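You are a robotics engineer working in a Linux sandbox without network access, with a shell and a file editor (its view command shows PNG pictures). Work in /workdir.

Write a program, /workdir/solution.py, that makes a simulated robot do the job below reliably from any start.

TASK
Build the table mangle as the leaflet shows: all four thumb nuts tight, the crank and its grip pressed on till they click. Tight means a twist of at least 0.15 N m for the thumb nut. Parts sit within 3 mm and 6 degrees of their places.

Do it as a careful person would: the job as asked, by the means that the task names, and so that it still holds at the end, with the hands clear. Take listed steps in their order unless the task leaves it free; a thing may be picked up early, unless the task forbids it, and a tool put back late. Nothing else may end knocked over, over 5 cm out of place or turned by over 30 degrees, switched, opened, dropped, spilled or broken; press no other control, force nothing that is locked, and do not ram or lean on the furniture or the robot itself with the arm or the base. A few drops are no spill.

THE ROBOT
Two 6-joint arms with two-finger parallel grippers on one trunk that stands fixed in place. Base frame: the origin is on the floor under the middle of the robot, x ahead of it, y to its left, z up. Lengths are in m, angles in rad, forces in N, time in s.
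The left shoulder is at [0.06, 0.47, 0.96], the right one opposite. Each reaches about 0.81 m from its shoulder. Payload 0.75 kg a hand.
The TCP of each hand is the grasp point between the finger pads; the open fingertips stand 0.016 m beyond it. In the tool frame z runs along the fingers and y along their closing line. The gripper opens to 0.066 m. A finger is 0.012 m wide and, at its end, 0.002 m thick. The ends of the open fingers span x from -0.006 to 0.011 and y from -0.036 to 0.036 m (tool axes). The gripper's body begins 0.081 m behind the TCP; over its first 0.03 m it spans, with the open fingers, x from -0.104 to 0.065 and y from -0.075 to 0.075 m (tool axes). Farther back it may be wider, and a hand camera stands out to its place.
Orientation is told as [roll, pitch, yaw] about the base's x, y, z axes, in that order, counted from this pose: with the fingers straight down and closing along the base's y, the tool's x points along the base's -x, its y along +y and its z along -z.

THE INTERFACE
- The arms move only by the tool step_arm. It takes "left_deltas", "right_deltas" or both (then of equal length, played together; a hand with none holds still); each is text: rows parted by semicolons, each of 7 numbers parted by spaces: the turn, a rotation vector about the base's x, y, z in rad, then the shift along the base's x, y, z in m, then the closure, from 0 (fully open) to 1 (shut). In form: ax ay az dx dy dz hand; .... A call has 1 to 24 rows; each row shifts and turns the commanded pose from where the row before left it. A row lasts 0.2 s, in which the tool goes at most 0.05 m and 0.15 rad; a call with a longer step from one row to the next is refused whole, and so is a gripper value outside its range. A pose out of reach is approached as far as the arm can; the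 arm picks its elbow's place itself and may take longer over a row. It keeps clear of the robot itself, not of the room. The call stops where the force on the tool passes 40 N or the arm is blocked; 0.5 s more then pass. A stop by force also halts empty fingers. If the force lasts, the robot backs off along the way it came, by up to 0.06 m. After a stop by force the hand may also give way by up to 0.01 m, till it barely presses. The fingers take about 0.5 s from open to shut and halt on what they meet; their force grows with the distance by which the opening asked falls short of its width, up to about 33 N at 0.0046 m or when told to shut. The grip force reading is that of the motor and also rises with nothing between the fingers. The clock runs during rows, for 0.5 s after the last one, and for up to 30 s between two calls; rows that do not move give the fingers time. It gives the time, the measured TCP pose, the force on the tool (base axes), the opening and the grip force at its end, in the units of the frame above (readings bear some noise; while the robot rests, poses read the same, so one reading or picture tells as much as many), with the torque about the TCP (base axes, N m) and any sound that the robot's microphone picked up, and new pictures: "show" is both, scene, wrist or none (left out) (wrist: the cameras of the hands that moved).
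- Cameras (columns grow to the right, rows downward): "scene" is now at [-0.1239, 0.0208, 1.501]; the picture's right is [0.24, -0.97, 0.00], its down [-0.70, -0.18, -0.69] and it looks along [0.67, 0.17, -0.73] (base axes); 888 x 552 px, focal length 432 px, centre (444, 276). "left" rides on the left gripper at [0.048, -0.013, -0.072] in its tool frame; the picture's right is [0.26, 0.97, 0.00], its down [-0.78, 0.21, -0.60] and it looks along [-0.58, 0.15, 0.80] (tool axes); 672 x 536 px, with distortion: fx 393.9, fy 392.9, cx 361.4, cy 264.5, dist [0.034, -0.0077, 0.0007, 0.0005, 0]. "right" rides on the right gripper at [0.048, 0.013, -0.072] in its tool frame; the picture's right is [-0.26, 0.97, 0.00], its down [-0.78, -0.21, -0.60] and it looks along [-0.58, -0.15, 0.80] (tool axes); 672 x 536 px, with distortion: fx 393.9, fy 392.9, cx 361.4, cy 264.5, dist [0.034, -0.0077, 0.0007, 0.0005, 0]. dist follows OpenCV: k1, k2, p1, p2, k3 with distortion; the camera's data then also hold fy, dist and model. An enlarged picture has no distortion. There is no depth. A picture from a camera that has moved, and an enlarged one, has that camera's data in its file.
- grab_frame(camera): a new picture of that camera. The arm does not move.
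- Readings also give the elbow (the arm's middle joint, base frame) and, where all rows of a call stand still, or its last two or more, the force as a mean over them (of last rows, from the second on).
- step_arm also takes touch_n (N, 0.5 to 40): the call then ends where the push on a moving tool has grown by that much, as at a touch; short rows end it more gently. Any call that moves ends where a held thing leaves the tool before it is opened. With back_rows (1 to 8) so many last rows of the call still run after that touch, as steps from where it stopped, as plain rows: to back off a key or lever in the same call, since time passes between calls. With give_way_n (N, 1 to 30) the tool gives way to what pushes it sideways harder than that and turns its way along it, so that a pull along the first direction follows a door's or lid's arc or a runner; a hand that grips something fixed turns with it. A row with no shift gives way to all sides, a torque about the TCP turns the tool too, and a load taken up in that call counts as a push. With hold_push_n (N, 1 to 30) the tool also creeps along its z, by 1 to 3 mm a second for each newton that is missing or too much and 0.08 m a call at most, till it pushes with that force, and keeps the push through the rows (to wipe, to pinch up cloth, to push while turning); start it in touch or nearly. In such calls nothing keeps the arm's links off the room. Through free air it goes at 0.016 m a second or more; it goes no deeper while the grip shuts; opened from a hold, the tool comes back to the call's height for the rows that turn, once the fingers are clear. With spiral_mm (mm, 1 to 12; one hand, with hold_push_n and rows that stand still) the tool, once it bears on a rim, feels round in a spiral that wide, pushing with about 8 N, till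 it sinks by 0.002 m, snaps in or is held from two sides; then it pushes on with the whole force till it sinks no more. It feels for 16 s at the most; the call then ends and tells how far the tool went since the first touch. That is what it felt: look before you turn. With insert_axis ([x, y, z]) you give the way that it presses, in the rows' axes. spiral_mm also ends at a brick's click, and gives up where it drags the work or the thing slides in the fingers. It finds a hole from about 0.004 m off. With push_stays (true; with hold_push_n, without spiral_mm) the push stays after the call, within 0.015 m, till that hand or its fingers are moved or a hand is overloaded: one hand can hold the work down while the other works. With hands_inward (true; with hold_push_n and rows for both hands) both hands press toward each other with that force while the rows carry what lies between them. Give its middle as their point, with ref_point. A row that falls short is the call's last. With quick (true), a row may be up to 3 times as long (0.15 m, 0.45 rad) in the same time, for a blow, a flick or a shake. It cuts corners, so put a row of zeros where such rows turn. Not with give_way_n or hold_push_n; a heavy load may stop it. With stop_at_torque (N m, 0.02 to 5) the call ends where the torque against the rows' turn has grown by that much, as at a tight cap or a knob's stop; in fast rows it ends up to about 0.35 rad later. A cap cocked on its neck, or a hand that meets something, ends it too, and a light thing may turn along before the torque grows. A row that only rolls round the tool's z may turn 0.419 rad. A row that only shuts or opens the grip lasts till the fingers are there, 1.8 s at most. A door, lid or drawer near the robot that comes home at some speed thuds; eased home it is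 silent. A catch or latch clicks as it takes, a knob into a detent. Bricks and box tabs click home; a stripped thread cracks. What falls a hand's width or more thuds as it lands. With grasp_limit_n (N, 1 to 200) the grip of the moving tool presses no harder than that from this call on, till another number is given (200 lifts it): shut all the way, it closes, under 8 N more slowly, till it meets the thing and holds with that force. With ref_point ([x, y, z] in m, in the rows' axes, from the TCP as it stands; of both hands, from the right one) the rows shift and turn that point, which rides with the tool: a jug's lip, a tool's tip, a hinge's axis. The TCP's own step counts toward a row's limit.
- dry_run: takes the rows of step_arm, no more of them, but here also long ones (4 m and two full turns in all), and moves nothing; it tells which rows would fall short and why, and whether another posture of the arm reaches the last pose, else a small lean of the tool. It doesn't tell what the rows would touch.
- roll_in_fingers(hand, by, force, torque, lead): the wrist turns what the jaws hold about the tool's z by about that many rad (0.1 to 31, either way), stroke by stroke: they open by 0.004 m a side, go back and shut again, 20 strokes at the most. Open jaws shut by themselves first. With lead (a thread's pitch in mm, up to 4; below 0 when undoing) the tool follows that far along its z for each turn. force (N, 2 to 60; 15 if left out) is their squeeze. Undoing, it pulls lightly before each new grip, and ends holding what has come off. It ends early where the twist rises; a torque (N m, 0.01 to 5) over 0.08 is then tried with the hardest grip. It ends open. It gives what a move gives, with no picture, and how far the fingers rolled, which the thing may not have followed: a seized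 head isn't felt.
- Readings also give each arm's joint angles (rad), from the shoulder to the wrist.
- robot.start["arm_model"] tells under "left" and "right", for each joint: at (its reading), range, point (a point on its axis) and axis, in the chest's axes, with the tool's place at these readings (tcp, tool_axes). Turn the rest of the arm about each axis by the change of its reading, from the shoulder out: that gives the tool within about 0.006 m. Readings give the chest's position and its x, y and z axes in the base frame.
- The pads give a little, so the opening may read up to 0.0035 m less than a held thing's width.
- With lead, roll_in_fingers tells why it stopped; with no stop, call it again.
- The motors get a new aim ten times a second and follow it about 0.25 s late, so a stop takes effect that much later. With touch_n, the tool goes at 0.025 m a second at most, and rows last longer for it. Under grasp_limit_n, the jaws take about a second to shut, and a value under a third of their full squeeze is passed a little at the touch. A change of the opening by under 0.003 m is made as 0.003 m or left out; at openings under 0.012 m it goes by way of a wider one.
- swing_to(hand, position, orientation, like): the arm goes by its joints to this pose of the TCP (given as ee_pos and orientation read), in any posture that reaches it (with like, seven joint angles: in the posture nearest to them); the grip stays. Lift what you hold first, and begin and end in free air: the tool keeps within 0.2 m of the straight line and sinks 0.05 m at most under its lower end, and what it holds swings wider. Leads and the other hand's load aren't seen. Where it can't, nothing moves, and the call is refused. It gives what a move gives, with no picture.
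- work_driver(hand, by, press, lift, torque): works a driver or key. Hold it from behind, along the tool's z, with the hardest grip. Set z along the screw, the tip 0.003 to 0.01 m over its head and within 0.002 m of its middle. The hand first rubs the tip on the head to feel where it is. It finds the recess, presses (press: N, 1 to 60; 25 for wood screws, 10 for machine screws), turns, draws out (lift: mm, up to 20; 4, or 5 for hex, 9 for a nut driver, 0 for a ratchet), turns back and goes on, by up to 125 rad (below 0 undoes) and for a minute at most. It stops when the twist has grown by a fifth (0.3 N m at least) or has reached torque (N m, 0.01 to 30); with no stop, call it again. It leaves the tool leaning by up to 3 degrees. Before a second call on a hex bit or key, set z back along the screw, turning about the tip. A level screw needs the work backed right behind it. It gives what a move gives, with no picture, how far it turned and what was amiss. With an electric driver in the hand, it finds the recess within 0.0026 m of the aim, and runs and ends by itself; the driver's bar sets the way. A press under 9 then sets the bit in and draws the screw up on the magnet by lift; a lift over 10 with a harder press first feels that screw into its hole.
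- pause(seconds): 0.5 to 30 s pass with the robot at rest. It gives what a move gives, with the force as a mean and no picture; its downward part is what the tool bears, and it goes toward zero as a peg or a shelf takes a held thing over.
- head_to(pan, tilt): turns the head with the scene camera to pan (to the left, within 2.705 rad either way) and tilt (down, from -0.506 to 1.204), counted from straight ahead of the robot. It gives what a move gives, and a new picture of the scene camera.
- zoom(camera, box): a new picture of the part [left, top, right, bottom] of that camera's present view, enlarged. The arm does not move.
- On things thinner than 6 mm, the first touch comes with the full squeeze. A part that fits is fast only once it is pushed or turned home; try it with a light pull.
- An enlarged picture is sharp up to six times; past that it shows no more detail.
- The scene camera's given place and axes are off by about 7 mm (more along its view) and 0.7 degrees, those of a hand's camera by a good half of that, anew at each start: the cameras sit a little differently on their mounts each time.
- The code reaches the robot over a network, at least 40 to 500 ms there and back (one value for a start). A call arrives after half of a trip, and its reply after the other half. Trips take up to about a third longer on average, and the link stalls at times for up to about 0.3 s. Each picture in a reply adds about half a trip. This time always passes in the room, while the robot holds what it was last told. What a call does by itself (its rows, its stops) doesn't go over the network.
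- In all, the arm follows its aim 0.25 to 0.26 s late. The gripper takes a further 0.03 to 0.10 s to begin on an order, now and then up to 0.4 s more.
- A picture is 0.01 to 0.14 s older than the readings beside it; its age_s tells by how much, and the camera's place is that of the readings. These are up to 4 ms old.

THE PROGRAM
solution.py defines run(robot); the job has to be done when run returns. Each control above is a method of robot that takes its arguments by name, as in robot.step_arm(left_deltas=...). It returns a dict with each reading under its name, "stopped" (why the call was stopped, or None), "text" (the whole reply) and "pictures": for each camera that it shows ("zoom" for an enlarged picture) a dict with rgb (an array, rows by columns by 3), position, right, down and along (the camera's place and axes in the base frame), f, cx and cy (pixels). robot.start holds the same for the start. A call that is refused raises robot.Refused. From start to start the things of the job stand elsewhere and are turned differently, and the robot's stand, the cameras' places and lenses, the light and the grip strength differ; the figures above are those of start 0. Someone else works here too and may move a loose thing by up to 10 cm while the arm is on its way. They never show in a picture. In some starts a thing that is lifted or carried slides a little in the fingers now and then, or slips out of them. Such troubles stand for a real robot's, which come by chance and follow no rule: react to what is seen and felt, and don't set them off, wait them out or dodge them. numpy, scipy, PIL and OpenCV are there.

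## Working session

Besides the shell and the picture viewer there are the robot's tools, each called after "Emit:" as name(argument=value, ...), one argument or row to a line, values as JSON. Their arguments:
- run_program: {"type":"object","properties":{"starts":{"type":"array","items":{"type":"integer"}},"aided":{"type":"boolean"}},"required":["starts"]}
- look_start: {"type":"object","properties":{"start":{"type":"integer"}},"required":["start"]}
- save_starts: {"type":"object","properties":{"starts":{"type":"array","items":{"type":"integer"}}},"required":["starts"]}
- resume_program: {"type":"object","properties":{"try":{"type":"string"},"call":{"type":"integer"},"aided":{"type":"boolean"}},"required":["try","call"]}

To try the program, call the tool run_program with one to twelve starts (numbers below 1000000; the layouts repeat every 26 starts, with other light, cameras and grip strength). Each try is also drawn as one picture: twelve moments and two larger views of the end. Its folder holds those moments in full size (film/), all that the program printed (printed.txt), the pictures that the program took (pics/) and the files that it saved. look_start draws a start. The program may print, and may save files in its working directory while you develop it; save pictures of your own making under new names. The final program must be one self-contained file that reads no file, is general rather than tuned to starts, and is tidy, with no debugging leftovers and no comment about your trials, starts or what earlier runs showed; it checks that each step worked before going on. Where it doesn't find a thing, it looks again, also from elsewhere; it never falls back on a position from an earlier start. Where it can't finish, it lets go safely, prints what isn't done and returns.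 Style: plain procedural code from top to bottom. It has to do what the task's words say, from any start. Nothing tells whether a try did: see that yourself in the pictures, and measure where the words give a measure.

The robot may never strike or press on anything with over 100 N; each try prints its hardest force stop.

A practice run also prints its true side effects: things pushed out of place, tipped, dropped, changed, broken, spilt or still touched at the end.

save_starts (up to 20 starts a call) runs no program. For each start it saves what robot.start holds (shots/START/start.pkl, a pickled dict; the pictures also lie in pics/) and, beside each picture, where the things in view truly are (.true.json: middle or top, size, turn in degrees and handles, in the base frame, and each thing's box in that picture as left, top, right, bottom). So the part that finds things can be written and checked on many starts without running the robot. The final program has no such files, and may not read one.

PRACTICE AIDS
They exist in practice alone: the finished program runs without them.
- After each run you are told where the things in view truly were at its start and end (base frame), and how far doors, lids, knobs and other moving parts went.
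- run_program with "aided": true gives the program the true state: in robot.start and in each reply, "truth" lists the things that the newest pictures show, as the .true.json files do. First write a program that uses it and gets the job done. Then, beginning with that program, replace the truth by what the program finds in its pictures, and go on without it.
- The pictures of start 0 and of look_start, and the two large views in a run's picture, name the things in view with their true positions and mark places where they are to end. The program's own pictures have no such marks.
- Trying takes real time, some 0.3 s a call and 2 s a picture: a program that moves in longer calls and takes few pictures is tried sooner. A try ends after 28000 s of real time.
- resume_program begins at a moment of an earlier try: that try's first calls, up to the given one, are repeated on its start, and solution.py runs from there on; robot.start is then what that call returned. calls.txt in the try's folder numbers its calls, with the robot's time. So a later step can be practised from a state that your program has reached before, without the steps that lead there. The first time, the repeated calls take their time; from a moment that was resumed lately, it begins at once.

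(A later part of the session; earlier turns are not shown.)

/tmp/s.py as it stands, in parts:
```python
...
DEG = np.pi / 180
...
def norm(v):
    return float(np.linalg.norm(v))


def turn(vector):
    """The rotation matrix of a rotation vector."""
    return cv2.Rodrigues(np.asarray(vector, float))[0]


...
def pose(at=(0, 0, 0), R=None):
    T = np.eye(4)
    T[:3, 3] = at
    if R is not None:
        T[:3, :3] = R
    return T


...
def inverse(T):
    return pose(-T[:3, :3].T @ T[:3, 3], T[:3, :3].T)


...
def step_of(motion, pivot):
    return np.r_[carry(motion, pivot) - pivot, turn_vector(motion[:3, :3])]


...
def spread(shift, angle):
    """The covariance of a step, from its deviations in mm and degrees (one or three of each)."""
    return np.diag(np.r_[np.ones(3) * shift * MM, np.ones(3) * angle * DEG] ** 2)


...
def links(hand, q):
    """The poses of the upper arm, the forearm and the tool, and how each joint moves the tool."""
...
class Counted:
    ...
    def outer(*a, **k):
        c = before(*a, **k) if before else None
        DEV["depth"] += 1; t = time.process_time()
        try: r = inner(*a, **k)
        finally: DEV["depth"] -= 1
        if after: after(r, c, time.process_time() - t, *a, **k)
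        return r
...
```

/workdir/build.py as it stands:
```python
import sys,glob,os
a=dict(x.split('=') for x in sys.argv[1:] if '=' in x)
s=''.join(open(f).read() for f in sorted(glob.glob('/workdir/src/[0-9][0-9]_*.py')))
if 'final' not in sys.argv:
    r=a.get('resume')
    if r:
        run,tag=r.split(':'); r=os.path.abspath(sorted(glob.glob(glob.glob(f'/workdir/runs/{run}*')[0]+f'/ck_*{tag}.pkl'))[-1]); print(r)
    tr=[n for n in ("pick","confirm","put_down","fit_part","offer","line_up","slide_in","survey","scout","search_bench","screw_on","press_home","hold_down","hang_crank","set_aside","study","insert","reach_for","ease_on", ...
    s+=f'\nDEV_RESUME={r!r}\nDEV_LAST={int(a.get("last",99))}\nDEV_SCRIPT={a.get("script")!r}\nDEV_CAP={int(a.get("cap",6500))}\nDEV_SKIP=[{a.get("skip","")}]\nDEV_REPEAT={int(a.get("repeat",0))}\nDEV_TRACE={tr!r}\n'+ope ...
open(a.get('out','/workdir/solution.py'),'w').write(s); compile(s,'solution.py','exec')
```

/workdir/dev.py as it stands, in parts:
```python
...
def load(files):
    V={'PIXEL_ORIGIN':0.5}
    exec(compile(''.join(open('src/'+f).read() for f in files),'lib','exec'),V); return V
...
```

```bash
cd /workdir && cat src/70_survey.py; cat lk.py dv.py w39.py; cat src/devtail.py
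```

```text
# ---------------------------------------------------------------- getting to know the bench

PARKED = {"left": np.array([-1.0, -0.45, 2.0, 0, 1.5, 0]), "right": np.array([-0.15, -0.45, 2.0, 0, 1.5, 0])}
BENCH_HEIGHT = 0.75


def park(cell, hand):
    if np.abs(hand["q"] - PARKED[hand["side"]]).max() > 0.15:
        travel(cell, hand, PARKED[hand["side"]])


def other_hand(cell, hand):
    return cell["hands"]["left" if hand["side"] == "right" else "right"]


def corners_of(x, y, z):
    return np.array([(a, b, c) for a in x for b in y for c in z]) * MM


def find_bench(cell):
    """Finds the board in the head's picture and makes the middle of the base the origin."""
    view = view_of(take_readings(cell, cell["robot"].grab_frame(camera="scene"))["pictures"]["scene"])
    bench = [thing_at(name, np.eye(4)) for name in ("board", "holders", "base")]
    aim, fits = on_level(view, view["centre"], BENCH_HEIGHT), []
    for x in (-0.2, -0.1, 0, 0.1, 0.2):
        for y in (-0.12, 0, 0.12):
            guess = dict(view, pose=pose(-aim - [x, y, 0]) @ view["told"], rides=True)
            fits.append(search(guess, bench, rig={"pivot": guess["pose"][:3, 3], "cov": spread((45, 45, 15), 0.7)}, count=2))
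    fit = max(fits, key=lambda fit: fit["score"] * min(1.0, fit["counts"].sum() / 300))
    if fit["score"] < 0.35:
        return False
    found = fit["views"][0]["pose"]
    shift_origin(cell, view["told"][:3, 3] - found[:3, 3])
    cell["scene"] = {"pose": found, "f": view["f"], "centre": view["centre"], "size": view["valid"].shape[::-1], "fix": found @ inverse(view["told"])}
    cell["things"], cell["mounted"]["base", 0] = bench, bench[2]
    return True


def board_views(cell):
    """Three enlarged pictures of the board, with both arms out of the way."""
    for hand in cell["hands"].values():
        park(cell, hand)
    return [scene_view(cell, corners_of((-245, 125), y, (0, 30))) for y in ((120, 395), (-140, 200), (-395, -120))]


def align_head(cell, views):
    """Finds how the head truly stands to the board. The table's edge can pass for the board's, so it starts from many poses."""
    views, bench, screens = [dict(view, rides=True) for view in views], fixed(cell["things"]), screens_of(cell)
    rig = {"pivot": np.array([-0.08, 0, 0]), "cov": spread((8, 8, 14), 1.0)}
    starts = [fit["steps"] for view in views for fit in scatter(view, bench, screens, rig, 5)]
    fit = max((match(views, bench, screens, rig, (10, 6, 4), steps) for steps in starts), key=lambda fit: fit["scores"].sum())
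    lift = match(views, bench, screens, rig, (6, 4, 4), fit["steps"])["lift"]
    cell["scene"].update(pose=lift @ cell["scene"]["pose"], fix=lift @ cell["scene"]["fix"])
    shift = (inverse(cell["scene"]["fix"]) @ cell["scene"]["pose"] - cell["scene"]["pose"])[:3, 3] - cell["origin"]
    shift_origin(cell, shift)
    return [dict(ridden(view, lift), rides=False) for view in views]


def shift_origin(cell, shift):
    cell["origin"] = cell["origin"] + shift
    for hand in cell["hands"].values():
        hand["shoulder"], hand["read"] = hand["shoulder"] - shift, pose(-shift) @ hand["read"]


def survey(cell, views):
    """Forgets the loose parts that the head's views of the board don't show, and finds those that are missing."""
    for thing in [thing for thing in cell["things"] if thing["name"] in KINDS and not thing.get("mounted") and not thing.get("rides")]:
        fit = match(views, [thing], without(cell["things"], thing) + screens_of(cell), None, (4,), gap=3.0)
        if fit["counts"][0] > 40 and fit["score"] < 0.25:
            cell["things"] = without(cell["things"], thing)
    for _ in range(2):
        find_parts(cell, views, screens_of(cell))


def mangle_view(cell, y):
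    """A picture from the head of a stretch of the mangle. Where the mangle has slid as a whole, that is noted."""
    base, built = cell["mounted"]["base", 0], [thing for thing in cell["things"] if thing.get("mounted") or thing["name"] == "base"]
    view = scene_view(cell, carry(base["pose"], corners_of((-60, 60), y, (0, 150))))
    rig = {"pivot": base["pose"][:3, 3], "cov": spread((5, 5, 0.01), (0.01, 0.01, 1.5))}
    fit = search(dict(view, rides=True), fixed(built), screens_of(cell) + without(cell["things"], *built), rig)
    if fit["score"] > 0.35 and norm(fit["steps"][0] * [1, 1, 1, 0, 0, 0.1]) > 1.5 * MM:
        for thing in built:
            thing["pose"] = inverse(fit["lift"]) @ thing["pose"]
    return view


def inspect(cell, parts):
    """Looks from the head at how parts sit in the mangle, with both arms out of the way."""
    for hand in cell["hands"].values():
        park(cell, hand)
    views = [dict(mangle_view(cell, y), rides=True) for y in ((-150, 0), (0, 115))]
    things = parts + fixed(without(cell["things"], *parts))
    fit = match(views, things, screens_of(cell), {"pivot": views[0]["pose"][:3, 3], "cov": spread(1.5, 0.1)}, (10, 6, 4))
    for part, found, score, count in zip(parts, fit["things"], fit["scores"], fit["counts"]):
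        if count > 30:
            part.update(pose=found["pose"] if score > 0.28 else part["pose"], score=max(score, part["score"]))


def from_above(hand, point, spin):
    """Orientations of the tool for looking down at a point, rolled by about spin, each with its cost."""
    outward = unit((point - hand["shoulder"]) * [1, 1, 0])
    turns = [(turn(np.cross(outward, Z) * lean) @ turn_between(X, outward) @ FINGERS_DOWN @ turn((spin + roll) * Z), roll)
             for lean, roll in product(np.arange(-20, 61, 10) * DEG, np.arange(-30, 31, 15) * DEG)]
    return [(R, abs(roll) + 2 * angle_between(R @ hand["mount"][:3, 2], -Z) ** 2) for R, roll in turns]


def scout(cell, hand, point, distance, turns):
    """A view of a place from a hand's camera, in the cheapest orientation that has room. None if there is none."""
    obstacles, camera = cell["things"] + screens_of(cell)[:3], hand["mount"]
    options = [(pose(point - R @ (camera[:3, 3] + (distance + more) * camera[:3, 2]), R), cost + 25 * more) for R, cost in turns for more in (0, 0.05)]
    for cost, T in sorted(((cost + posture_cost(hand, T, 0), T) for T, cost in options), key=lambda option: option[0]):
        if cost < NEVER / 2 and room_at(hand, T, OPENING, obstacles, 0.02) >= 0.02:
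            park(cell, other_hand(cell, hand))
            travel(cell, hand, reachable(hand, T))
            if hand["closure"] > 0.05:
                set_fingers(cell, hand, OPENING)
            if hand["mount score"] < 0.8:
                calibrate_mount(cell, hand)
            view = look(cell, hand)
            return view and dict(view, screens=screens_of(cell, hand)[3:] + fixed_fingers(hand))
    return None


def views_round(cell, point, distance):
    """Views of a place from three sides, by the nearer hand."""
    hand = min(cell["hands"].values(), key=lambda hand: norm(point - hand["shoulder"]))
    return list(filter(None, [scout(cell, hand, point, distance, from_above(hand, point, spin)) for spin in (1.3, 0, -1.3)]))


def is_doubtful(part):
    """Whether a loose part needs a closer look: it leans, showed poorly, or has eluded the fingers again and again."""
    misses = len(part.get("failed", []))
    if misses >= part.get("patience", 2):
        part.update(patience=misses + 2, studied=False, rating=0.0)
    return not part.get("studied") and not part.get("astray") and (part["leaning"] or part["rating"] < (0.4 if part["shape"]["radius"] < 0.05 else 0.3))


def doubt(cell, part):
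    """Drops a part that can't be taken where it seems to lie, and asks more of a new find there."""
    forget(cell, part)
    cell["blanks"].append((part["name"], middle_of(part)))


def study(cell, part):
    """Finds anew, from close by and from several sides, what lies where a doubtful part was thought to be."""
    name, point = part["name"], middle_of(part)
    views = views_round(cell, point, 0.16 + 1.5 * part["shape"]["radius"])
    forget(cell, part)
    known = loose_parts(cell, name)
    find_parts(cell, views, screens_of(cell)[:3], [name], [dict(part, cov=LEANING if part["leaning"] else RESTING)])
    near = [thing for thing in without(loose_parts(cell, name), *known) if norm(middle_of(thing) - point) < 0.04]
    for thing in near:
        thing.update(studied=True, failed=part.get("failed", []), patience=part.get("patience", 2))
    if not near:
        cell["blanks"].append((name, point))


def search_bench(cell, name):
    """Looks for a part from the head, then with the hands all over the bench, beginning near its holder. Doubtful finds are studied."""
    places = np.array([(40, -300, 0), (40, 300, 0), (-150, -290, 0), (-150, 290, 0), (0, 0, 0), (-170, 0, 0), (190, -300, 0), (190, 300, 0)]) * MM
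    homes = [home[:3, 3] for home in KINDS[name]["homes"]]
    for place in [None] + sorted(places, key=lambda place: min((norm(place - home) for home in homes), default=0)):
        if place is None:
            survey(cell, board_views(cell))
        else:
            find_parts(cell, views_round(cell, place, 0.3), screens_of(cell)[:3], [name])
        for _ in range(3):
            for part in list(filter(is_doubtful, loose_parts(cell, name)))[:1]:
                study(cell, part)
        if loose_parts(cell, name):
            return
    cell["blanks"] = [blank for blank in cell["blanks"] if blank[0] != name]


def loose_parts(cell, name):
    return [thing for thing in cell["things"] if thing["name"] == name and not thing.get("mounted")]


def set_up(robot):
    """Finds the bench and the parts, and lets both hands learn where they truly are."""
    cell = {"robot": robot, "origin": np.zeros(3), "chest": np.array(robot.start["chest position"]), "things": [], "mounted": {}, "sounds": "",
            "blanks": [], "hands": {side: new_hand(side, robot.start) for side in ("left", "right")}}
    for side, hand in cell["hands"].items():
        raised = hand["q"] - [0, 0.2, 0, 0, 0, 0]
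        follow(cell, hand, joint_line(hand, hand["q"], raised) + joint_line(hand, raised, PARKED[side]))
    pan, tilt = robot.start["head pan, tilt"]
    for turn_by, nod in ((0, 0), (0.15, 0.1), (-0.15, 0.1), (0, -0.15)):
        if turn_by or nod:
            robot.head_to(pan=pan + turn_by, tilt=min(tilt + nod, 1.2))
        if find_bench(cell):
            survey(cell, align_head(cell, board_views(cell)))
            for hand, y in ((cell["hands"]["right"], -0.25), (cell["hands"]["left"], 0.27)):
                points = [(np.array([x, y, 0]), spin) for x, spin in ((-0.12, 0), (0.02, 1.2), (0.02, -1.2))]
                views = [scout(cell, hand, point, 0.33, from_above(hand, point, spin)) for point, spin in points]
                find_parts(cell, list(filter(None, views)), screens_of(cell)[:3])
            return cell
    return None
from dv import *
def picmap(d):
    C=[int(l.split()[0]) for l in open(d+'/calls.txt') if 'grab_frame' in l or 'zoom' in l or 'head_to' in l]
    return dict(zip(C,[f for f in pics(d) if not os.path.basename(f).startswith('000_')]))
def getlook(run,call):
    """cell/hand/focus before the look that ended at this call, and its hand view"""
    d=glob.glob(f'runs/{run}*')[0]; L=sorted(glob.glob(d+'/lk/*.pkl')); N=np.array([int(f[-8:-4]) for f in L]); k=np.nonzero(N<=call)[0][-1]
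    s=dload(L[k]); P=picmap(d); hand=s['hand']
    view=dict(view_of(picture(P[N[k]])),pose=tool(hand)@hand['mount'],rides=True); zs=[]
    for n in (N[k]+1,N[k]-1):
        z=P.get(n); zv=None
        if z and 'zoom' in z: zv=view_of(picture(z)); zv['pose']=s['cell']['scene']['fix']@zv['told']
        zs.append(zv)
    return s['cell'],hand,s['focus'],view,zs
from dev import *
import time
os.system('python build.py out=/tmp/s.py'); V={}; exec(open('/tmp/s.py').read(),V); globals().update({k:v for k,v in V.items() if k[0]!='_'})
def ck(run,tag): 
    d=glob.glob(f'runs/{run}*')[0]; return d,dload(sorted(glob.glob(d+f'/ck_*{tag}.pkl'))[-1])
def pics(d): return sorted(glob.glob(d+'/pics/*.png'),key=lambda f:int(os.path.basename(f).split('_')[0]))
from lk import *
import sys
def replay(run,call):
    cell,hand,focus,view,zs=getlook(run,call)
    V['hand_view']=lambda c,h: view; V['scene_view']=lambda *a: zs[0]; V['dlog']=lambda *a: print(call,*a); V['_prelook']=lambda *a: None; V['draw']=lambda *a: None
    return cell,hand,focus,V['look'](cell,hand,focus)
if __name__=="__main__":
  for c in sys.argv[2:]: replay(sys.argv[1],int(c))


# ================= DEV ONLY =================
import pickle, time, traceback, copy
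from PIL import Image, ImageDraw
np.set_printoptions(precision=1, suppress=True, linewidth=220)
DEV = {"calls": 0, "time": 0, "depth": 0, "moves": [], "n": 0, "last": None, "t0": time.time()}
def dlog(*a):
    with open("log.txt", "a") as f: print("%4d %4.0f %s" % (DEV["calls"], DEV["time"], " " * DEV["depth"]), *a, file=f)
class Counted:
    def __init__(s, robot): s.r, s.start, s.Refused = robot, robot.start, robot.Refused
    def __getattr__(s, name):
        def call(**kw):
            if time.time() - DEV["t0"] > DEV_CAP: raise RuntimeError("time cap")
            r = getattr(s.r, name)(**kw); DEV["calls"] += 1; DEV["time"] = r.get("time", DEV["time"]); DEV["last"] = r
            if r.get("stopped"): dlog("STOPPED", name, r["stopped"])
            extra = [l for l in r.get("text", "").split("\n") if l and not l.startswith(("time", "left", "right", "chest", "head pan", "stopped", "stops so far"))]
            if extra and name not in ("grab_frame", "zoom"): dlog("TEXT", name, " | ".join(extra)[:400])
            return r
        return call
def strip(cell):
    shapes = {id(v): k for k, v in SHAPES.items()}
    class P(pickle.Pickler):
        def persistent_id(s, o): return shapes.get(id(o)) if isinstance(o, dict) else "robot" if isinstance(o, Counted) else None
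    return P
def dsave(cell, tag, **more):
    with open("ck_%04d_%s.pkl" % (DEV["calls"], tag), "wb") as f: strip(cell)(f).dump(dict(more, cell=cell, calls=DEV["calls"]))
def dload(path, robot=None):
    class U(pickle.Unpickler):
        def persistent_load(s, k): return robot if k == "robot" else SHAPES[k]
    return U(open(path, "rb")).load()
def mm(v): return np.round(np.asarray(v) * 1000, 1)
def pstr(T): return "%s %s" % (mm(T[:3, 3]), np.round(turn_vector(T[:3, :3]) / DEG, 1))
def wrap(name, before=None, after=None):
    inner = globals()[name]
    def outer(*a, **k):
        c = before(*a, **k) if before else None
        DEV["depth"] += 1; t = time.process_time()
        try: r = inner(*a, **k)
        finally: DEV["depth"] -= 1
        if after: after(r, c, time.process_time() - t, *a, **k)
        return r
    globals()[name] = outer
def draw(view, things, others, name):
    im = Image.fromarray(view["rgb"]); d = ImageDraw.Draw(im); pts, _, _, own = visible_edges(view, things, others, 5.0)
    for (u, v), o in zip(project(view, pts)[0], own): d.point([(u + .5, v + .5), (u + 1.5, v + .5)], fill=(255, 0, 255) if things[o].get("rides") else (0, 255, 255))
    im.save(name, quality=88)
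def _look(r, c, t, cell, hand, focus=()):
    if r is None: return dlog("look", hand["side"], "LOST")
    s = step_of(tool(hand) @ inverse(c[0]), c[0][:3, 3]); held = hand["held"]; txt = ""
    if held:
        g = step_of(hand["grasp"] @ inverse(c[1]), carry(c[1], held["shape"]["middle"])); txt = "| held %.2f/%d %s %s" % (held["score"], held["count"], mm(g[:3]), g[3:] / DEG)
    for f, p in zip(focus, c[2]):
        g = step_of(f["pose"] @ inverse(p), middle_of(f)); txt += " | %s %.2f/%d %s %s" % (f["name"][:9], f["score"], f["count"], mm(g[:3]), g[3:] / DEG)
    dlog("look", hand["side"][0], "%.1fs" % t, mm(s[:3]), s[3:] / DEG, txt)
    os.makedirs("ov", exist_ok=True); draw(r, cell["things"] + bodies(hand, T=tool(hand))[:2], screens_of(cell, hand), "ov/%04d.jpg" % DEV["calls"])
def _prelook(cell, hand, focus):
    os.makedirs("lk", exist_ok=True)
    with open("lk/%04d.pkl" % (DEV["calls"] + 1), "wb") as f: strip(cell)(f).dump(dict(cell=cell, hand=hand, focus=focus))
wrap("pressing_stance", None, lambda r, c, t, cell, part: dlog("stance", r[0] and (r[0]["side"], np.round(r[1][:, 2] * 10), np.round(r[1][:, 0] * 10))))
wrap("look", lambda cell, hand, focus=(): (_prelook(cell, hand, focus) or tool(hand), hand.get("grasp"), [f["pose"] for f in focus]), _look)
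def _follow(r, c, t, cell, hand, path, contact=False, again=2):
    DEV["moves"].append(dict(c, side=hand["side"], path=np.array(path), end=hand["q"].copy(), contact=contact, call=DEV["calls"], read=hand["read"], held=hand["held"] and hand["held"]["name"]))
    A, B = links(hand, path[-1])[2], links(hand, hand["q"])[2]
    if len(path) > 1 or contact: dlog("move", hand["side"][0], len(path), "by", mm(A[:3, 3] - links(hand, c["q"])[2][:3, 3]), "miss", mm(B[:3, 3] - A[:3, 3]), "F", r[hand["side"] + "_contact_force"], "C" * contact)
wrap("follow", lambda cell, hand, *a, **k: dict(q=hand["q"].copy(), aim=hand["aim"].copy(), way=hand["way"].copy(), fr=friction_of(hand, hand["q"])), _follow)
wrap("settle", lambda cell, hand, goal, tol, point=TIP, lever=0.03, loose=Z: (DEV["calls"], misfit(hand, goal, point, lever, loose)[1]), lambda r, c, t, *a, **k: dlog("settle", mm(c[1]), "->", mm(r), "in", DEV["calls"] - c[0]))
wrap("plan", None, lambda r, c, t, cell, part, goals: dlog("plan", part["name"], pstr(part["pose"]), "%.1fs" % t, r and "%s cost %.1f n%d w%.0f z@pick %s z@stop %s %s" % (
    r["hand"]["side"], r["cost"], r["stretches"], r["width"] * 1000, np.round((part["pose"] @ r["grasp"])[:3, 2] * 10), np.round((r["stop"]["pose"] @ r["grasp"])[:3, 2] * 10), "goal" if "turn" in r["stop"] else mm(r["stop"]["pose"][:3, 3]))))
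def _found(r, c, t, cell, *a):
    things = cell["things"]
    for x in things[c:]: dlog("found", x["name"], pstr(x["pose"]), "r%.2f" % x["rating"], "lean" * x["leaning"])
    dlog("find %.1fs missing" % t, missing(things))
wrap("find_parts", lambda cell, *a: len(cell["things"]), _found)
wrap("set_fingers", None, lambda r, c, t, cell, hand, w, **k: dlog("fingers", mm(w), "->", mm(hand["width"]), r[hand["side"] + "_gripper_force"]))
wrap("calibrate_mount", lambda cell, hand: hand["mount"], lambda r, c, t, cell, hand: dlog("mount", "%.2f" % hand["mount score"], pstr(inverse(c) @ hand["mount"])))
for _n in DEV_TRACE:
    wrap(_n, (lambda n: lambda *a, **k: dlog(n.upper()))(_n), (lambda n: lambda r, c, t, *a, **k: dlog(n, "=", r if not isinstance(r, dict) else "dict") if r is not None else None)(_n))
wrap("seated", None, lambda r, c, t, cell, step, part: dlog("seated", r, pstr(part["pose"]), "seat", pstr(seat_of(cell, step)[0])))
wrap("watch_nut", None, lambda r, c, t, cell, hand, nut: dlog("watch", r and mm(r), "in tool", mm(carry(inverse(tool(hand)) @ nut["pose"], 7.5 * MM * Z))))
wrap("wrench", None, lambda r, c, t, *a: dlog("wrench %.2f" % r))
wrap("orbit", None, lambda r, c, t, cell, hand, *a: dlog("orbit tw %.2f w %.1f" % (-hand["wrench"][3:] @ hand["read"][:3, 2], hand["width"] * 1000), np.round(hand["wrench"][:3])))
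wrap("turning_stance", None, lambda r, c, t, cell, nut: dlog("stance", r[0] and (r[0]["side"], round(np.degrees(np.arccos(-r[1][2, 2]))))))
wrap("push", None, lambda r, c, t, cell, hand, f, p: dlog("push %.0f" % norm(f), mm(tool(hand)[:3, 3]), np.round(hand["wrench"][:3]), cell["sounds"]))
wrap("slide_to", None, lambda r, c, t, cell, hand, step, goal, h: dlog("slide_to", mm(h), r, hand["held"] and mm((inverse(seat_of(cell, step)[0]) @ hand["held"]["pose"])[:3, 3])))
wrap("inspect", lambda cell, parts: [p["pose"] for p in parts], lambda r, c, t, cell, parts: [dlog("inspect", p["name"], "%.2f" % p["score"], mm(middle_of(p) - carry(T, p["shape"]["middle"])), "at", mm(middle_of(p))) for p, T in zip(parts, c)])
def _swing(r, c, t, cell, crank):
    dlog("swing %.1f -> %.1f %.2f %.1fs" % (c, swing_of(crank) / DEG, crank["score"], t), "hub", mm(crank["pose"][:3, 3]), "base", pstr(cell["mounted"]["base", 0]["pose"]))
    draw(DEV["head"], cell["things"], screens_of(cell), "ov/%04d.jpg" % DEV["calls"])
wrap("find_swing", lambda cell, crank: swing_of(crank) / DEG, _swing)
wrap("mangle_view", None, lambda r, c, t, *a: DEV.update(head=r))
wrap("rub", None, lambda r, c, t, cell, hand, step, *a: dlog("rub", mm((inverse(seat_of(cell, step)[0]) @ hand["held"]["pose"])[:3, 3])))
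def _creep(r, c, t, cell, hand, *a):
    step = STEPS[DEV["index"]]; p = hand["held"]["pose"]; S = seat_of(cell, step)[0]
    dlog("creep %.1f" % (r * 1000), mm(p[:3, 3] - S[:3, 3]), np.round(np.cross(S[:3, 1], p[:3, 1]) / DEG, 1), np.round(hand["wrench"][:3]))
wrap("creep", None, _creep)
_push_on = push_on
def push_on(cell, hand, step, goal):
    global creep
    inner, depth, part = creep, DEPTHS[step[0]] * MM, hand["held"]
    creep = lambda *a: inner(*a) + (height_over(cell, step, part) < depth - 7 * MM)
    for k in range(DEV_REPEAT):
        glide(cell, hand, aim_for(cell, hand, step, goal, depth + 12 * MM), 6 * MM)
        if not still_held(cell, hand, guides_of(cell, step)) or not line_up(cell, hand, step, goal, depth + 12 * MM, 1.5 * MM, 5): break
        ok = ease_on(cell, hand, step, goal); relax(cell, hand); loosen(guides_of(cell, step))
        if not hand["held"] or not still_held(cell, hand, guides_of(cell, step)): break
        dlog("TRIAL", step[0], ok, mm(part["pose"][:3, 3] - seat_of(cell, step)[0][:3, 3]))
        for _ in range(3):
            if height_over(cell, step, part) < depth + 3 * MM: glide(cell, hand, pose(seat_of(cell, step)[1] * (depth + 9 * MM - height_over(cell, step, part))) @ tool(hand), 4 * MM, contact=True)
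    creep = inner
    return bool(hand["held"]) and _push_on(cell, hand, step, goal)
def run(robot):
    DEV["t0"] = time.time(); robot = Counted(robot); first = 0; cell = None
    try:
        if DEV_RESUME:
            ck = dload(DEV_RESUME, robot); cell, first, DEV["calls"] = ck["cell"], ck["index"], ck["calls"]; cell.setdefault("sounds", ""); cell.setdefault("blanks", []); cell["mounted"].setdefault(("base", 0), cell["things"][2])
        else:
            cell = set_up(robot)
        dlog("origin", mm(cell["origin"]))
        if DEV_SCRIPT: return exec(open("/workdir/" + DEV_SCRIPT).read(), dict(globals(), cell=cell, robot=robot))
        for index in range(first, min(DEV_LAST, len(STEPS))):
            if index in DEV_SKIP: continue
            dsave(cell, "s%02d" % index, index=index); DEV["index"] = index; dlog("=== STEP", index, STEPS[index][:2], "real %.0f cpu %.0f" % (time.time() - DEV["t0"], time.process_time()))
            if not do_step(cell, STEPS[index]):
                print("Not done from", index, STEPS[index][:2]); break
        else:
            dsave(cell, "s%02d" % (index + 1), index=index + 1)
            if index + 1 == len(STEPS):
                STEPS[:] = [s for k, s in enumerate(STEPS) if k not in DEV_SKIP]; dlog("=== STEP 18 finish"); print("AMISS", finish(cell))
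        if not any(hand["held"] for hand in cell["hands"].values()):
            for hand in cell["hands"].values(): park(cell, hand)
    except Exception as e:
        dlog(traceback.format_exc()); print("CRASH", repr(e)[:200])
    finally:
        dlog("END real %.0f cpu %.0f" % (time.time() - DEV["t0"], time.process_time())); pickle.dump(DEV["moves"], open("moves.pkl", "wb"))
        if cell: dsave(cell, "end", index=DEV.get("index", 0))
```

```bash
cd /workdir && cat > w83.py <<'E'
from dv import *
D=pickle.load(open('looks.pkl','rb')); U=np.array([1e3]*3+[57.3]*3)
def run_filter(R,P0,W,fadelen=1.2,Rm=spread(1.2,0.3)):
    x=np.zeros(24); P=P0.copy(); P[:6,:6]=W; q0=None; out=[]
    for n,r in enumerate(R):
        q=r['q']
        if q0 is not None:
            d=norm((q-q0)*[1,1,1,.5,.5,.3]); k=np.exp(-d/fadelen); f=np.r_[np.full(6,k),np.ones(18)]
            x*=f; P=P*np.outer(f,f); P[:6,:6]+=(1-k*k)*W
        else: d=9
        q0=q
        def tr(x):
            w,fx,own,off=x.reshape(4,6); _,_,read,J=links(r['hand'],q+off); Rr=read[:3,:3]
            return pose(read[:3,3]+fx[:3]+w[:3]+Rr@own[:3],turn(fx[3:]+w[3:])@Rr@turn(own[3:])),np.hstack([np.eye(6),np.eye(6),block_diag(Rr,Rr),J])
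        T,H=tr(x); e=step_of(r['T']@inverse(T),T[:3,3]); S=H@P@H.T+Rm
        m=e@np.linalg.solve(S,e)
        out.append((n,d,norm(e[:3])*1e3,norm(e[3:])*57.3,m,np.sqrt(S.diagonal()[:3].sum())*1e3,r['call']))
        K=P@H.T@np.linalg.inv(S); x=x+K@e
        T2,_=tr(x); x=x+K@(step_of(r['T']@inverse(T2),T2[:3,3])-(e-H@K@e))
        P=P-K@S@K.T; P[:6,:6]+=spread(.25,.08)
    return np.array(out),x
def prior(fs,fr,os_,orr,off): return block_diag(np.zeros((6,6)),spread(fs,fr),spread(os_,orr),np.diag((np.array(off)*DEG)**2+1e-12))
C={'old':(prior(11,2,2.5,2.7,[0]*6),spread(3,.7)),
 'new':(prior(11,1,2,1.2,[.8,.6,.6,3,1.7,1.7]),spread(3,.7)),
 'new W2':(prior(11,1,2,1.2,[.8,.6,.6,3,1.7,1.7]),spread(2,.5)),
 'new W1.5':(prior(11,1,2,1.2,[.8,.6,.6,3,1.7,1.7]),spread(1.5,.35)),
 'new2 W2':(prior(11,.8,1.5,.8,[1,.8,.8,3.5,2,2]),spread(2,.5)),
}
if __name__=="__main__":
  for name,(P0,W) in C.items():
    A=[]
    for run,rows in D.items():
        for side,R in rows.items():
            if run=='040_start322' and side=='right': R=[r for r in R if not 1320<r['call']<2400]
            if len(R)>8: A.append(run_filter(R,P0,W)[0])
    A=np.vstack(A); 
    for lab,sel in (('first',A[:,0]==0),('2-3',(A[:,0]>0)&(A[:,0]<3)),('big',(A[:,0]>2)&(A[:,1]>0.8)),('mid',(A[:,0]>2)&(A[:,1]<0.8)&(A[:,1]>.2))):
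        B=A[sel]; pc=lambda c: np.round(np.percentile(B[:,c],[50,90,99,100]),1)
        print('%-9s %-5s n%4d'%(name,lab,len(B)),'mm',pc(2),'deg',pc(3),'maha',pc(4),'sd',pc(5)[0])
E
python w83.py; rm -rf ov lk log.txt
```

```text
old       first n  31 mm [12.7 20.2 25.9 27.5] deg [ 3.2  4.7 10.1 11.7] maha [ 2.3  4.9 10.8 12.7] sd 20.3
old       2-3   n  62 mm [ 3.2  5.9 14.7 20. ] deg [1.7 3.7 5.5 5.8] maha [ 1.7  5.7 26.4 43.7] sd 7.2
old       big   n 499 mm [ 3.7  9.4 28.2 39.7] deg [1.2 2.5 4.5 7.6] maha [  4.3  16.3  93.6 179.6] sd 5.6
old       mid   n 381 mm [ 2.2  5.7 12.4 37.3] deg [0.7 1.6 2.8 5. ] maha [  2.    8.7  34.2 162.1] sd 4.8
new       first n  31 mm [12.7 20.2 25.9 27.5] deg [ 3.2  4.7 10.1 11.7] maha [ 2.   5.3 11.5 13.6] sd 24.5
new       2-3   n  62 mm [ 2.1  5.1 15.9 16.3] deg [0.6 1.3 2.  2.2] maha [ 0.4  1.5 16.6 23.5] sd 7.6
new       big   n 499 mm [ 1.2  3.6  9.5 29.5] deg [0.3 0.9 2.1 5.9] maha [  0.3   2.3  10.6 145.3] sd 5.8
new       mid   n 381 mm [ 1.   2.5  9.3 17.7] deg [0.3 0.6 2.1 4.7] maha [ 0.3  1.9 15.8 72.9] sd 4.9
new W2    first n  31 mm [12.7 20.2 25.9 27.5] deg [ 3.2  4.7 10.1 11.7] maha [ 2.1  5.5 11.9 14. ] sd 24.2
new W2    2-3   n  62 mm [ 2.   4.8 15.7 16. ] deg [0.6 1.3 2.1 2.4] maha [ 0.5  1.9 26.8 40.4] sd 6.3
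new W2    big   n 499 mm [ 1.2  3.6  9.7 29.5] deg [0.3 0.9 2.2 5.9] maha [  0.5   4.2  18.1 260.8] sd 4.2
new W2    mid   n 381 mm [ 1.   2.5  8.9 15.1] deg [0.3 0.6 2.1 4.7] maha [ 0.5  3.  26.2 89.6] sd 3.7
new W1.5  first n  31 mm [12.7 20.2 25.9 27.5] deg [ 3.2  4.7 10.1 11.7] maha [ 2.1  5.6 12.1 14.2] sd 24.1
new W1.5  2-3   n  62 mm [ 2.   4.7 15.7 15.9] deg [0.6 1.3 2.1 2.5] maha [ 0.6  2.2 35.7 55.6] sd 5.8
new W1.5  big   n 499 mm [ 1.2  3.5  9.9 29.5] deg [0.3 0.9 2.2 5.9] maha [  0.8   6.4  28.5 389.3] sd 3.5
new W1.5  mid   n 381 mm [ 1.   2.5  8.9 12.8] deg [0.3 0.6 2.2 4.7] maha [ 0.7  4.  35.7 86.3] sd 3.1
new2 W2   first n  31 mm [12.7 20.2 25.9 27.5] deg [ 3.2  4.7 10.1 11.7] maha [ 2.   5.1 11.2 13. ] sd 25.9
new2 W2   2-3   n  62 mm [ 2.   4.8 16.1 16.5] deg [0.4 0.8 2.5 3.2] maha [ 0.5  1.7 27.2 41.5] sd 6.0
new2 W2   big   n 499 mm [ 1.2  3.5  9.6 29.5] deg [0.3 0.9 2.2 5.9] maha [  0.5   4.2  18.3 261. ] sd 4.2
new2 W2   mid   n 381 mm [ 1.   2.5  8.7 15.1] deg [0.3 0.6 2.1 4.7] maha [ 0.5  3.  25.9 89.7] sd 3.7
```

```bash
cd /workdir && cat > w84.py <<'E'
from w83 import *
P0,W=prior(11,.8,1.5,.8,[1,.8,.8,3.5,2,2]),spread(2,.5)
for run,rows in D.items():
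    for side,R in rows.items():
        if len(R)>8:
            A,x=run_filter(R,P0,W)
            bad=[(int(a[6]),int(a[0]),round(a[1],1),round(a[2],1),round(a[3],1),R[int(a[0])]['held'],round(norm(R[int(a[0])]['st'][:3])*1e3)) for a in A if a[4]>14]
            print(run,side,len(R),np.round(x[18:]*57.3,1),np.round(x[6:18]*np.tile(U,2),0).astype(int)); 
            for b in bad[:12]: print('     ',*b)
E
python w84.py; rm -rf ov lk log.txt
```

```text
035_start263 left 260 [-0.5 -0.3 -0.2  1.2 -2.5  1.8] [-15  -4   5   0   0  -1   0   0  -1   0   0   0]
      209 52 0.1 2.5 1.4 lower bearing 1
      261 65 1.0 4.8 4.5 lower bearing 8
      268 68 0.0 1.7 3.1 lower bearing 2
      271 69 0.2 2.2 2.3 lower bearing 2
035_start263 right 119 [-0.3 -0.3  0.2  1.1 -0.4 -0.2] [-4 -6  8  0  0  0  0  0  0  0  0  0]
035_start266 left 224 [-0.4 -0.   0.2  0.9  1.1 -1. ] [ 2 -9 -2  0  1  0  0  0  1  0  0  0]
035_start274 left 236 [-1.1 -0.   0.2  3.2  1.7 -2.2] [  8 -11  12   0   0   0   0   0   1   0   0   0]
      44 7 0.1 6.1 0.8 drip pan 7
      1088 230 1.3 29.5 5.9 None 30
      1095 231 0.5 15.1 3.2 None 8
035_start274 right 95 [ 0.5  0.1 -0.  -1.7  1.  -0.7] [  3 -12  10   0   0   0   0   0   0   0   0   0]
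035_start283 left 335 [ 1.3  0.6  0.2 -3.3  2.   0.8] [-11   9  11   1   0  -1   0  -1   0   0   0   0]
      202 15 0.0 1.9 1.3 drip pan 1
      210 17 0.0 0.8 1.5 drip pan 1
      311 44 0.1 5.8 1.2 None 6
      403 69 1.0 10.3 5.6 None 8
      410 71 0.0 4.8 2.4 None 5
      457 81 0.2 4.7 1.1 drive roller 5
      521 92 0.3 8.5 2.5 None 5
      567 102 0.1 6.2 0.7 top roller 6
      618 112 0.1 4.5 1.6 upper bearing 5
      776 131 0.7 9.2 1.6 None 10
      1283 243 0.1 5.6 1.8 thumb nut 5
      1405 261 0.4 9.7 0.7 None 12
035_start283 right 75 [ 0.  -0.1  0.3 -1.  -1.5  2.2] [-28  16   8   0   0   0  -1   0   1   0   0   0]
      14 2 1.0 15.7 1.4 None 12
      29 3 1.3 13.0 2.6 None 16
      33 4 0.2 7.8 3.1 None 7
      50 7 0.1 7.0 1.0 drip pan 7
      83 15 0.0 3.8 1.2 drip pan 4
      89 16 0.0 6.9 1.2 drip pan 4
      93 17 0.0 5.0 0.9 drip pan 1
      100 18 0.0 5.6 0.5 drip pan 2
      686 26 0.0 6.2 1.7 None 6
      700 28 0.1 7.2 1.3 buffer 7
      702 29 1.0 4.3 2.1 buffer 8
      760 47 0.1 5.5 1.1 buffer 6
038_start286 left 155 [ 0.6  0.1 -0.2 -2.3 -1.1 -0.3] [-9 -7  1  0  0  0  0  0  0  0  0  0]
      273 59 0.1 2.0 1.6 lower bearing 1
038_start286 right 177 [-0.5 -0.1 -0.   1.7  0.8 -2.3] [-1 -7  1  0  0  0  0  0  1  0  0  0]
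038_start289 left 201 [-0.4 -0.3  0.2  1.2 -2.9  1.7] [  4   0 -12   0   0   0   0   0   0   0   0   0]
      699 173 0.7 2.0 4.7 crank 10
      702 174 0.0 2.6 2.1 crank 3
      705 175 0.0 1.6 3.0 crank 2
      708 176 0.0 0.7 1.8 crank 0
038_start289 right 53 [-0.4 -0.1  0.1  1.2 -0.4  0. ] [ 13  -2 -10   0   0   0   0   0   0   0   0   0]
038_start292 left 264 [-0.2 -0.3  0.1  0.9  1.5 -0.5] [  8 -12  -2   0   0   0   0   0   0   0   0   0]
      127 21 0.0 3.3 2.0 None 3
038_start292 right 24 [ 0.3  0.1 -0.6 -1.1 -1.   0.3] [ -4 -11  -4   0   0   0   0   0  -1   0   0   0]
038_start300 left 151 [-1.  -0.2  0.3  3.1  1.8 -1.7] [ 23  -2 -13   0   0   0   0   0   1   0   0   0]
038_start300 right 87 [ 0.4  0.2 -0.  -1.6  0.8 -0.7] [ 16  -2 -11   0   0   0   0   0   0   0   0   0]
039_start320 left 268 [-0.6 -0.5  0.4  2.1 -0.4  0.7] [-1  0  3  0  0  0  0  0  0  0  0  0]
039_start320 right 34 [ 0.3 -0.2 -0.  -1.2 -1.2 -1.9] [-6 -2  2  0  0  0  0  0  0  0  0  0]
039_start327 left 352 [-0.4 -0.2  0.3  1.4 -1.  -2.3] [ 2  1 -3  0  0  0  0  0  0  0  0  0]
039_start327 right 33 [ 0.9  0.1 -0.  -2.8 -0.8 -3.3] [ 2  1 -4  0  0  0  0  0  0  0  0 -1]
039_start332 left 191 [ 0.5 -0.2  0.5 -2.   0.5  1.5] [ 9 -7  3  0  0  0  0  0  0  0  0  0]
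039_start332 right 116 [ 0.5  0.2  0.1 -1.1  0.8 -2.2] [ 9 -5  3  0  0  0  0  0  0  0  0  0]
      1113 59 0.0 6.9 0.6 None 7
039_start336 left 205 [ 0.9  0.3 -0.4 -3.3  0.8  0.7] [ 1  4 -4  0  0  0  0  0  1  0  0  0]
      410 66 0.5 2.9 2.1 drive roller 6
039_start336 right 63 [-0.7 -0.1 -0.3  2.4 -0.4  1. ] [-4  4 -4  0  0  0  0  0  1  0  0  0]
040_start317 left 223 [-0.9 -0.2  0.5  3.3 -0.6 -0.8] [ 2 -5 10  0  0  0  0  0  0  0  0  0]
040_start317 right 46 [-0.4 -0.2 -0.4  1.4  0.   2.1] [ -1 -10   8   0   1   0   0   0   0   0   0   0]
040_start322 left 203 [-0.4 -0.2 -0.   1.4  0.4 -2.3] [ 9  6 -6  0  0  0  0  0  0  0  0  0]
040_start322 right 246 [-0.2 -2.   0.8  6.2 -2.  -1.6] [ 15  -5 -15   2   2  -5  -1   1  -6   0  -1   0]
      12 1 0.6 8.4 3.2 None 9
      15 2 1.0 16.5 2.0 None 20
      31 3 1.1 18.7 3.2 None 44
      35 4 0.2 3.5 3.0 None 7
      56 9 0.2 6.0 0.9 drip pan 11
      499 24 0.7 8.0 1.5 None 21
      516 30 0.0 11.7 2.4 buffer 10
      518 31 0.1 7.3 1.3 buffer 2
      1164 57 0.2 8.2 1.8 crank 17
      1198 66 0.1 3.1 1.4 crank 4
      1325 88 1.1 56.6 4.7 grip 25
      1328 89 0.0 23.6 1.0 grip 8
040_start323 left 235 [ 0.5 -0.2  0.2 -1.7  0.7  0.7] [-2  1 16  0  0  0  0  0  0  0  0  0]
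040_start323 right 46 [-0.1  0.  -0.1  0.4 -1.7 -1.7] [-11   1  17   0   0   0   0   0  -1   0   0   0]
040_start333 left 231 [ 0.4  0.1  0.  -1.   1.8 -1.9] [ 1 -3 10  0  0  0  0  0  0  0  0  0]
      529 131 0.1 3.4 1.8 buffer 4
040_start333 right 43 [-0.6 -0.3  0.4  2.6 -0.7 -0.8] [-5 -7 10  0  0  0  0  1 -1  0  0  0]
```

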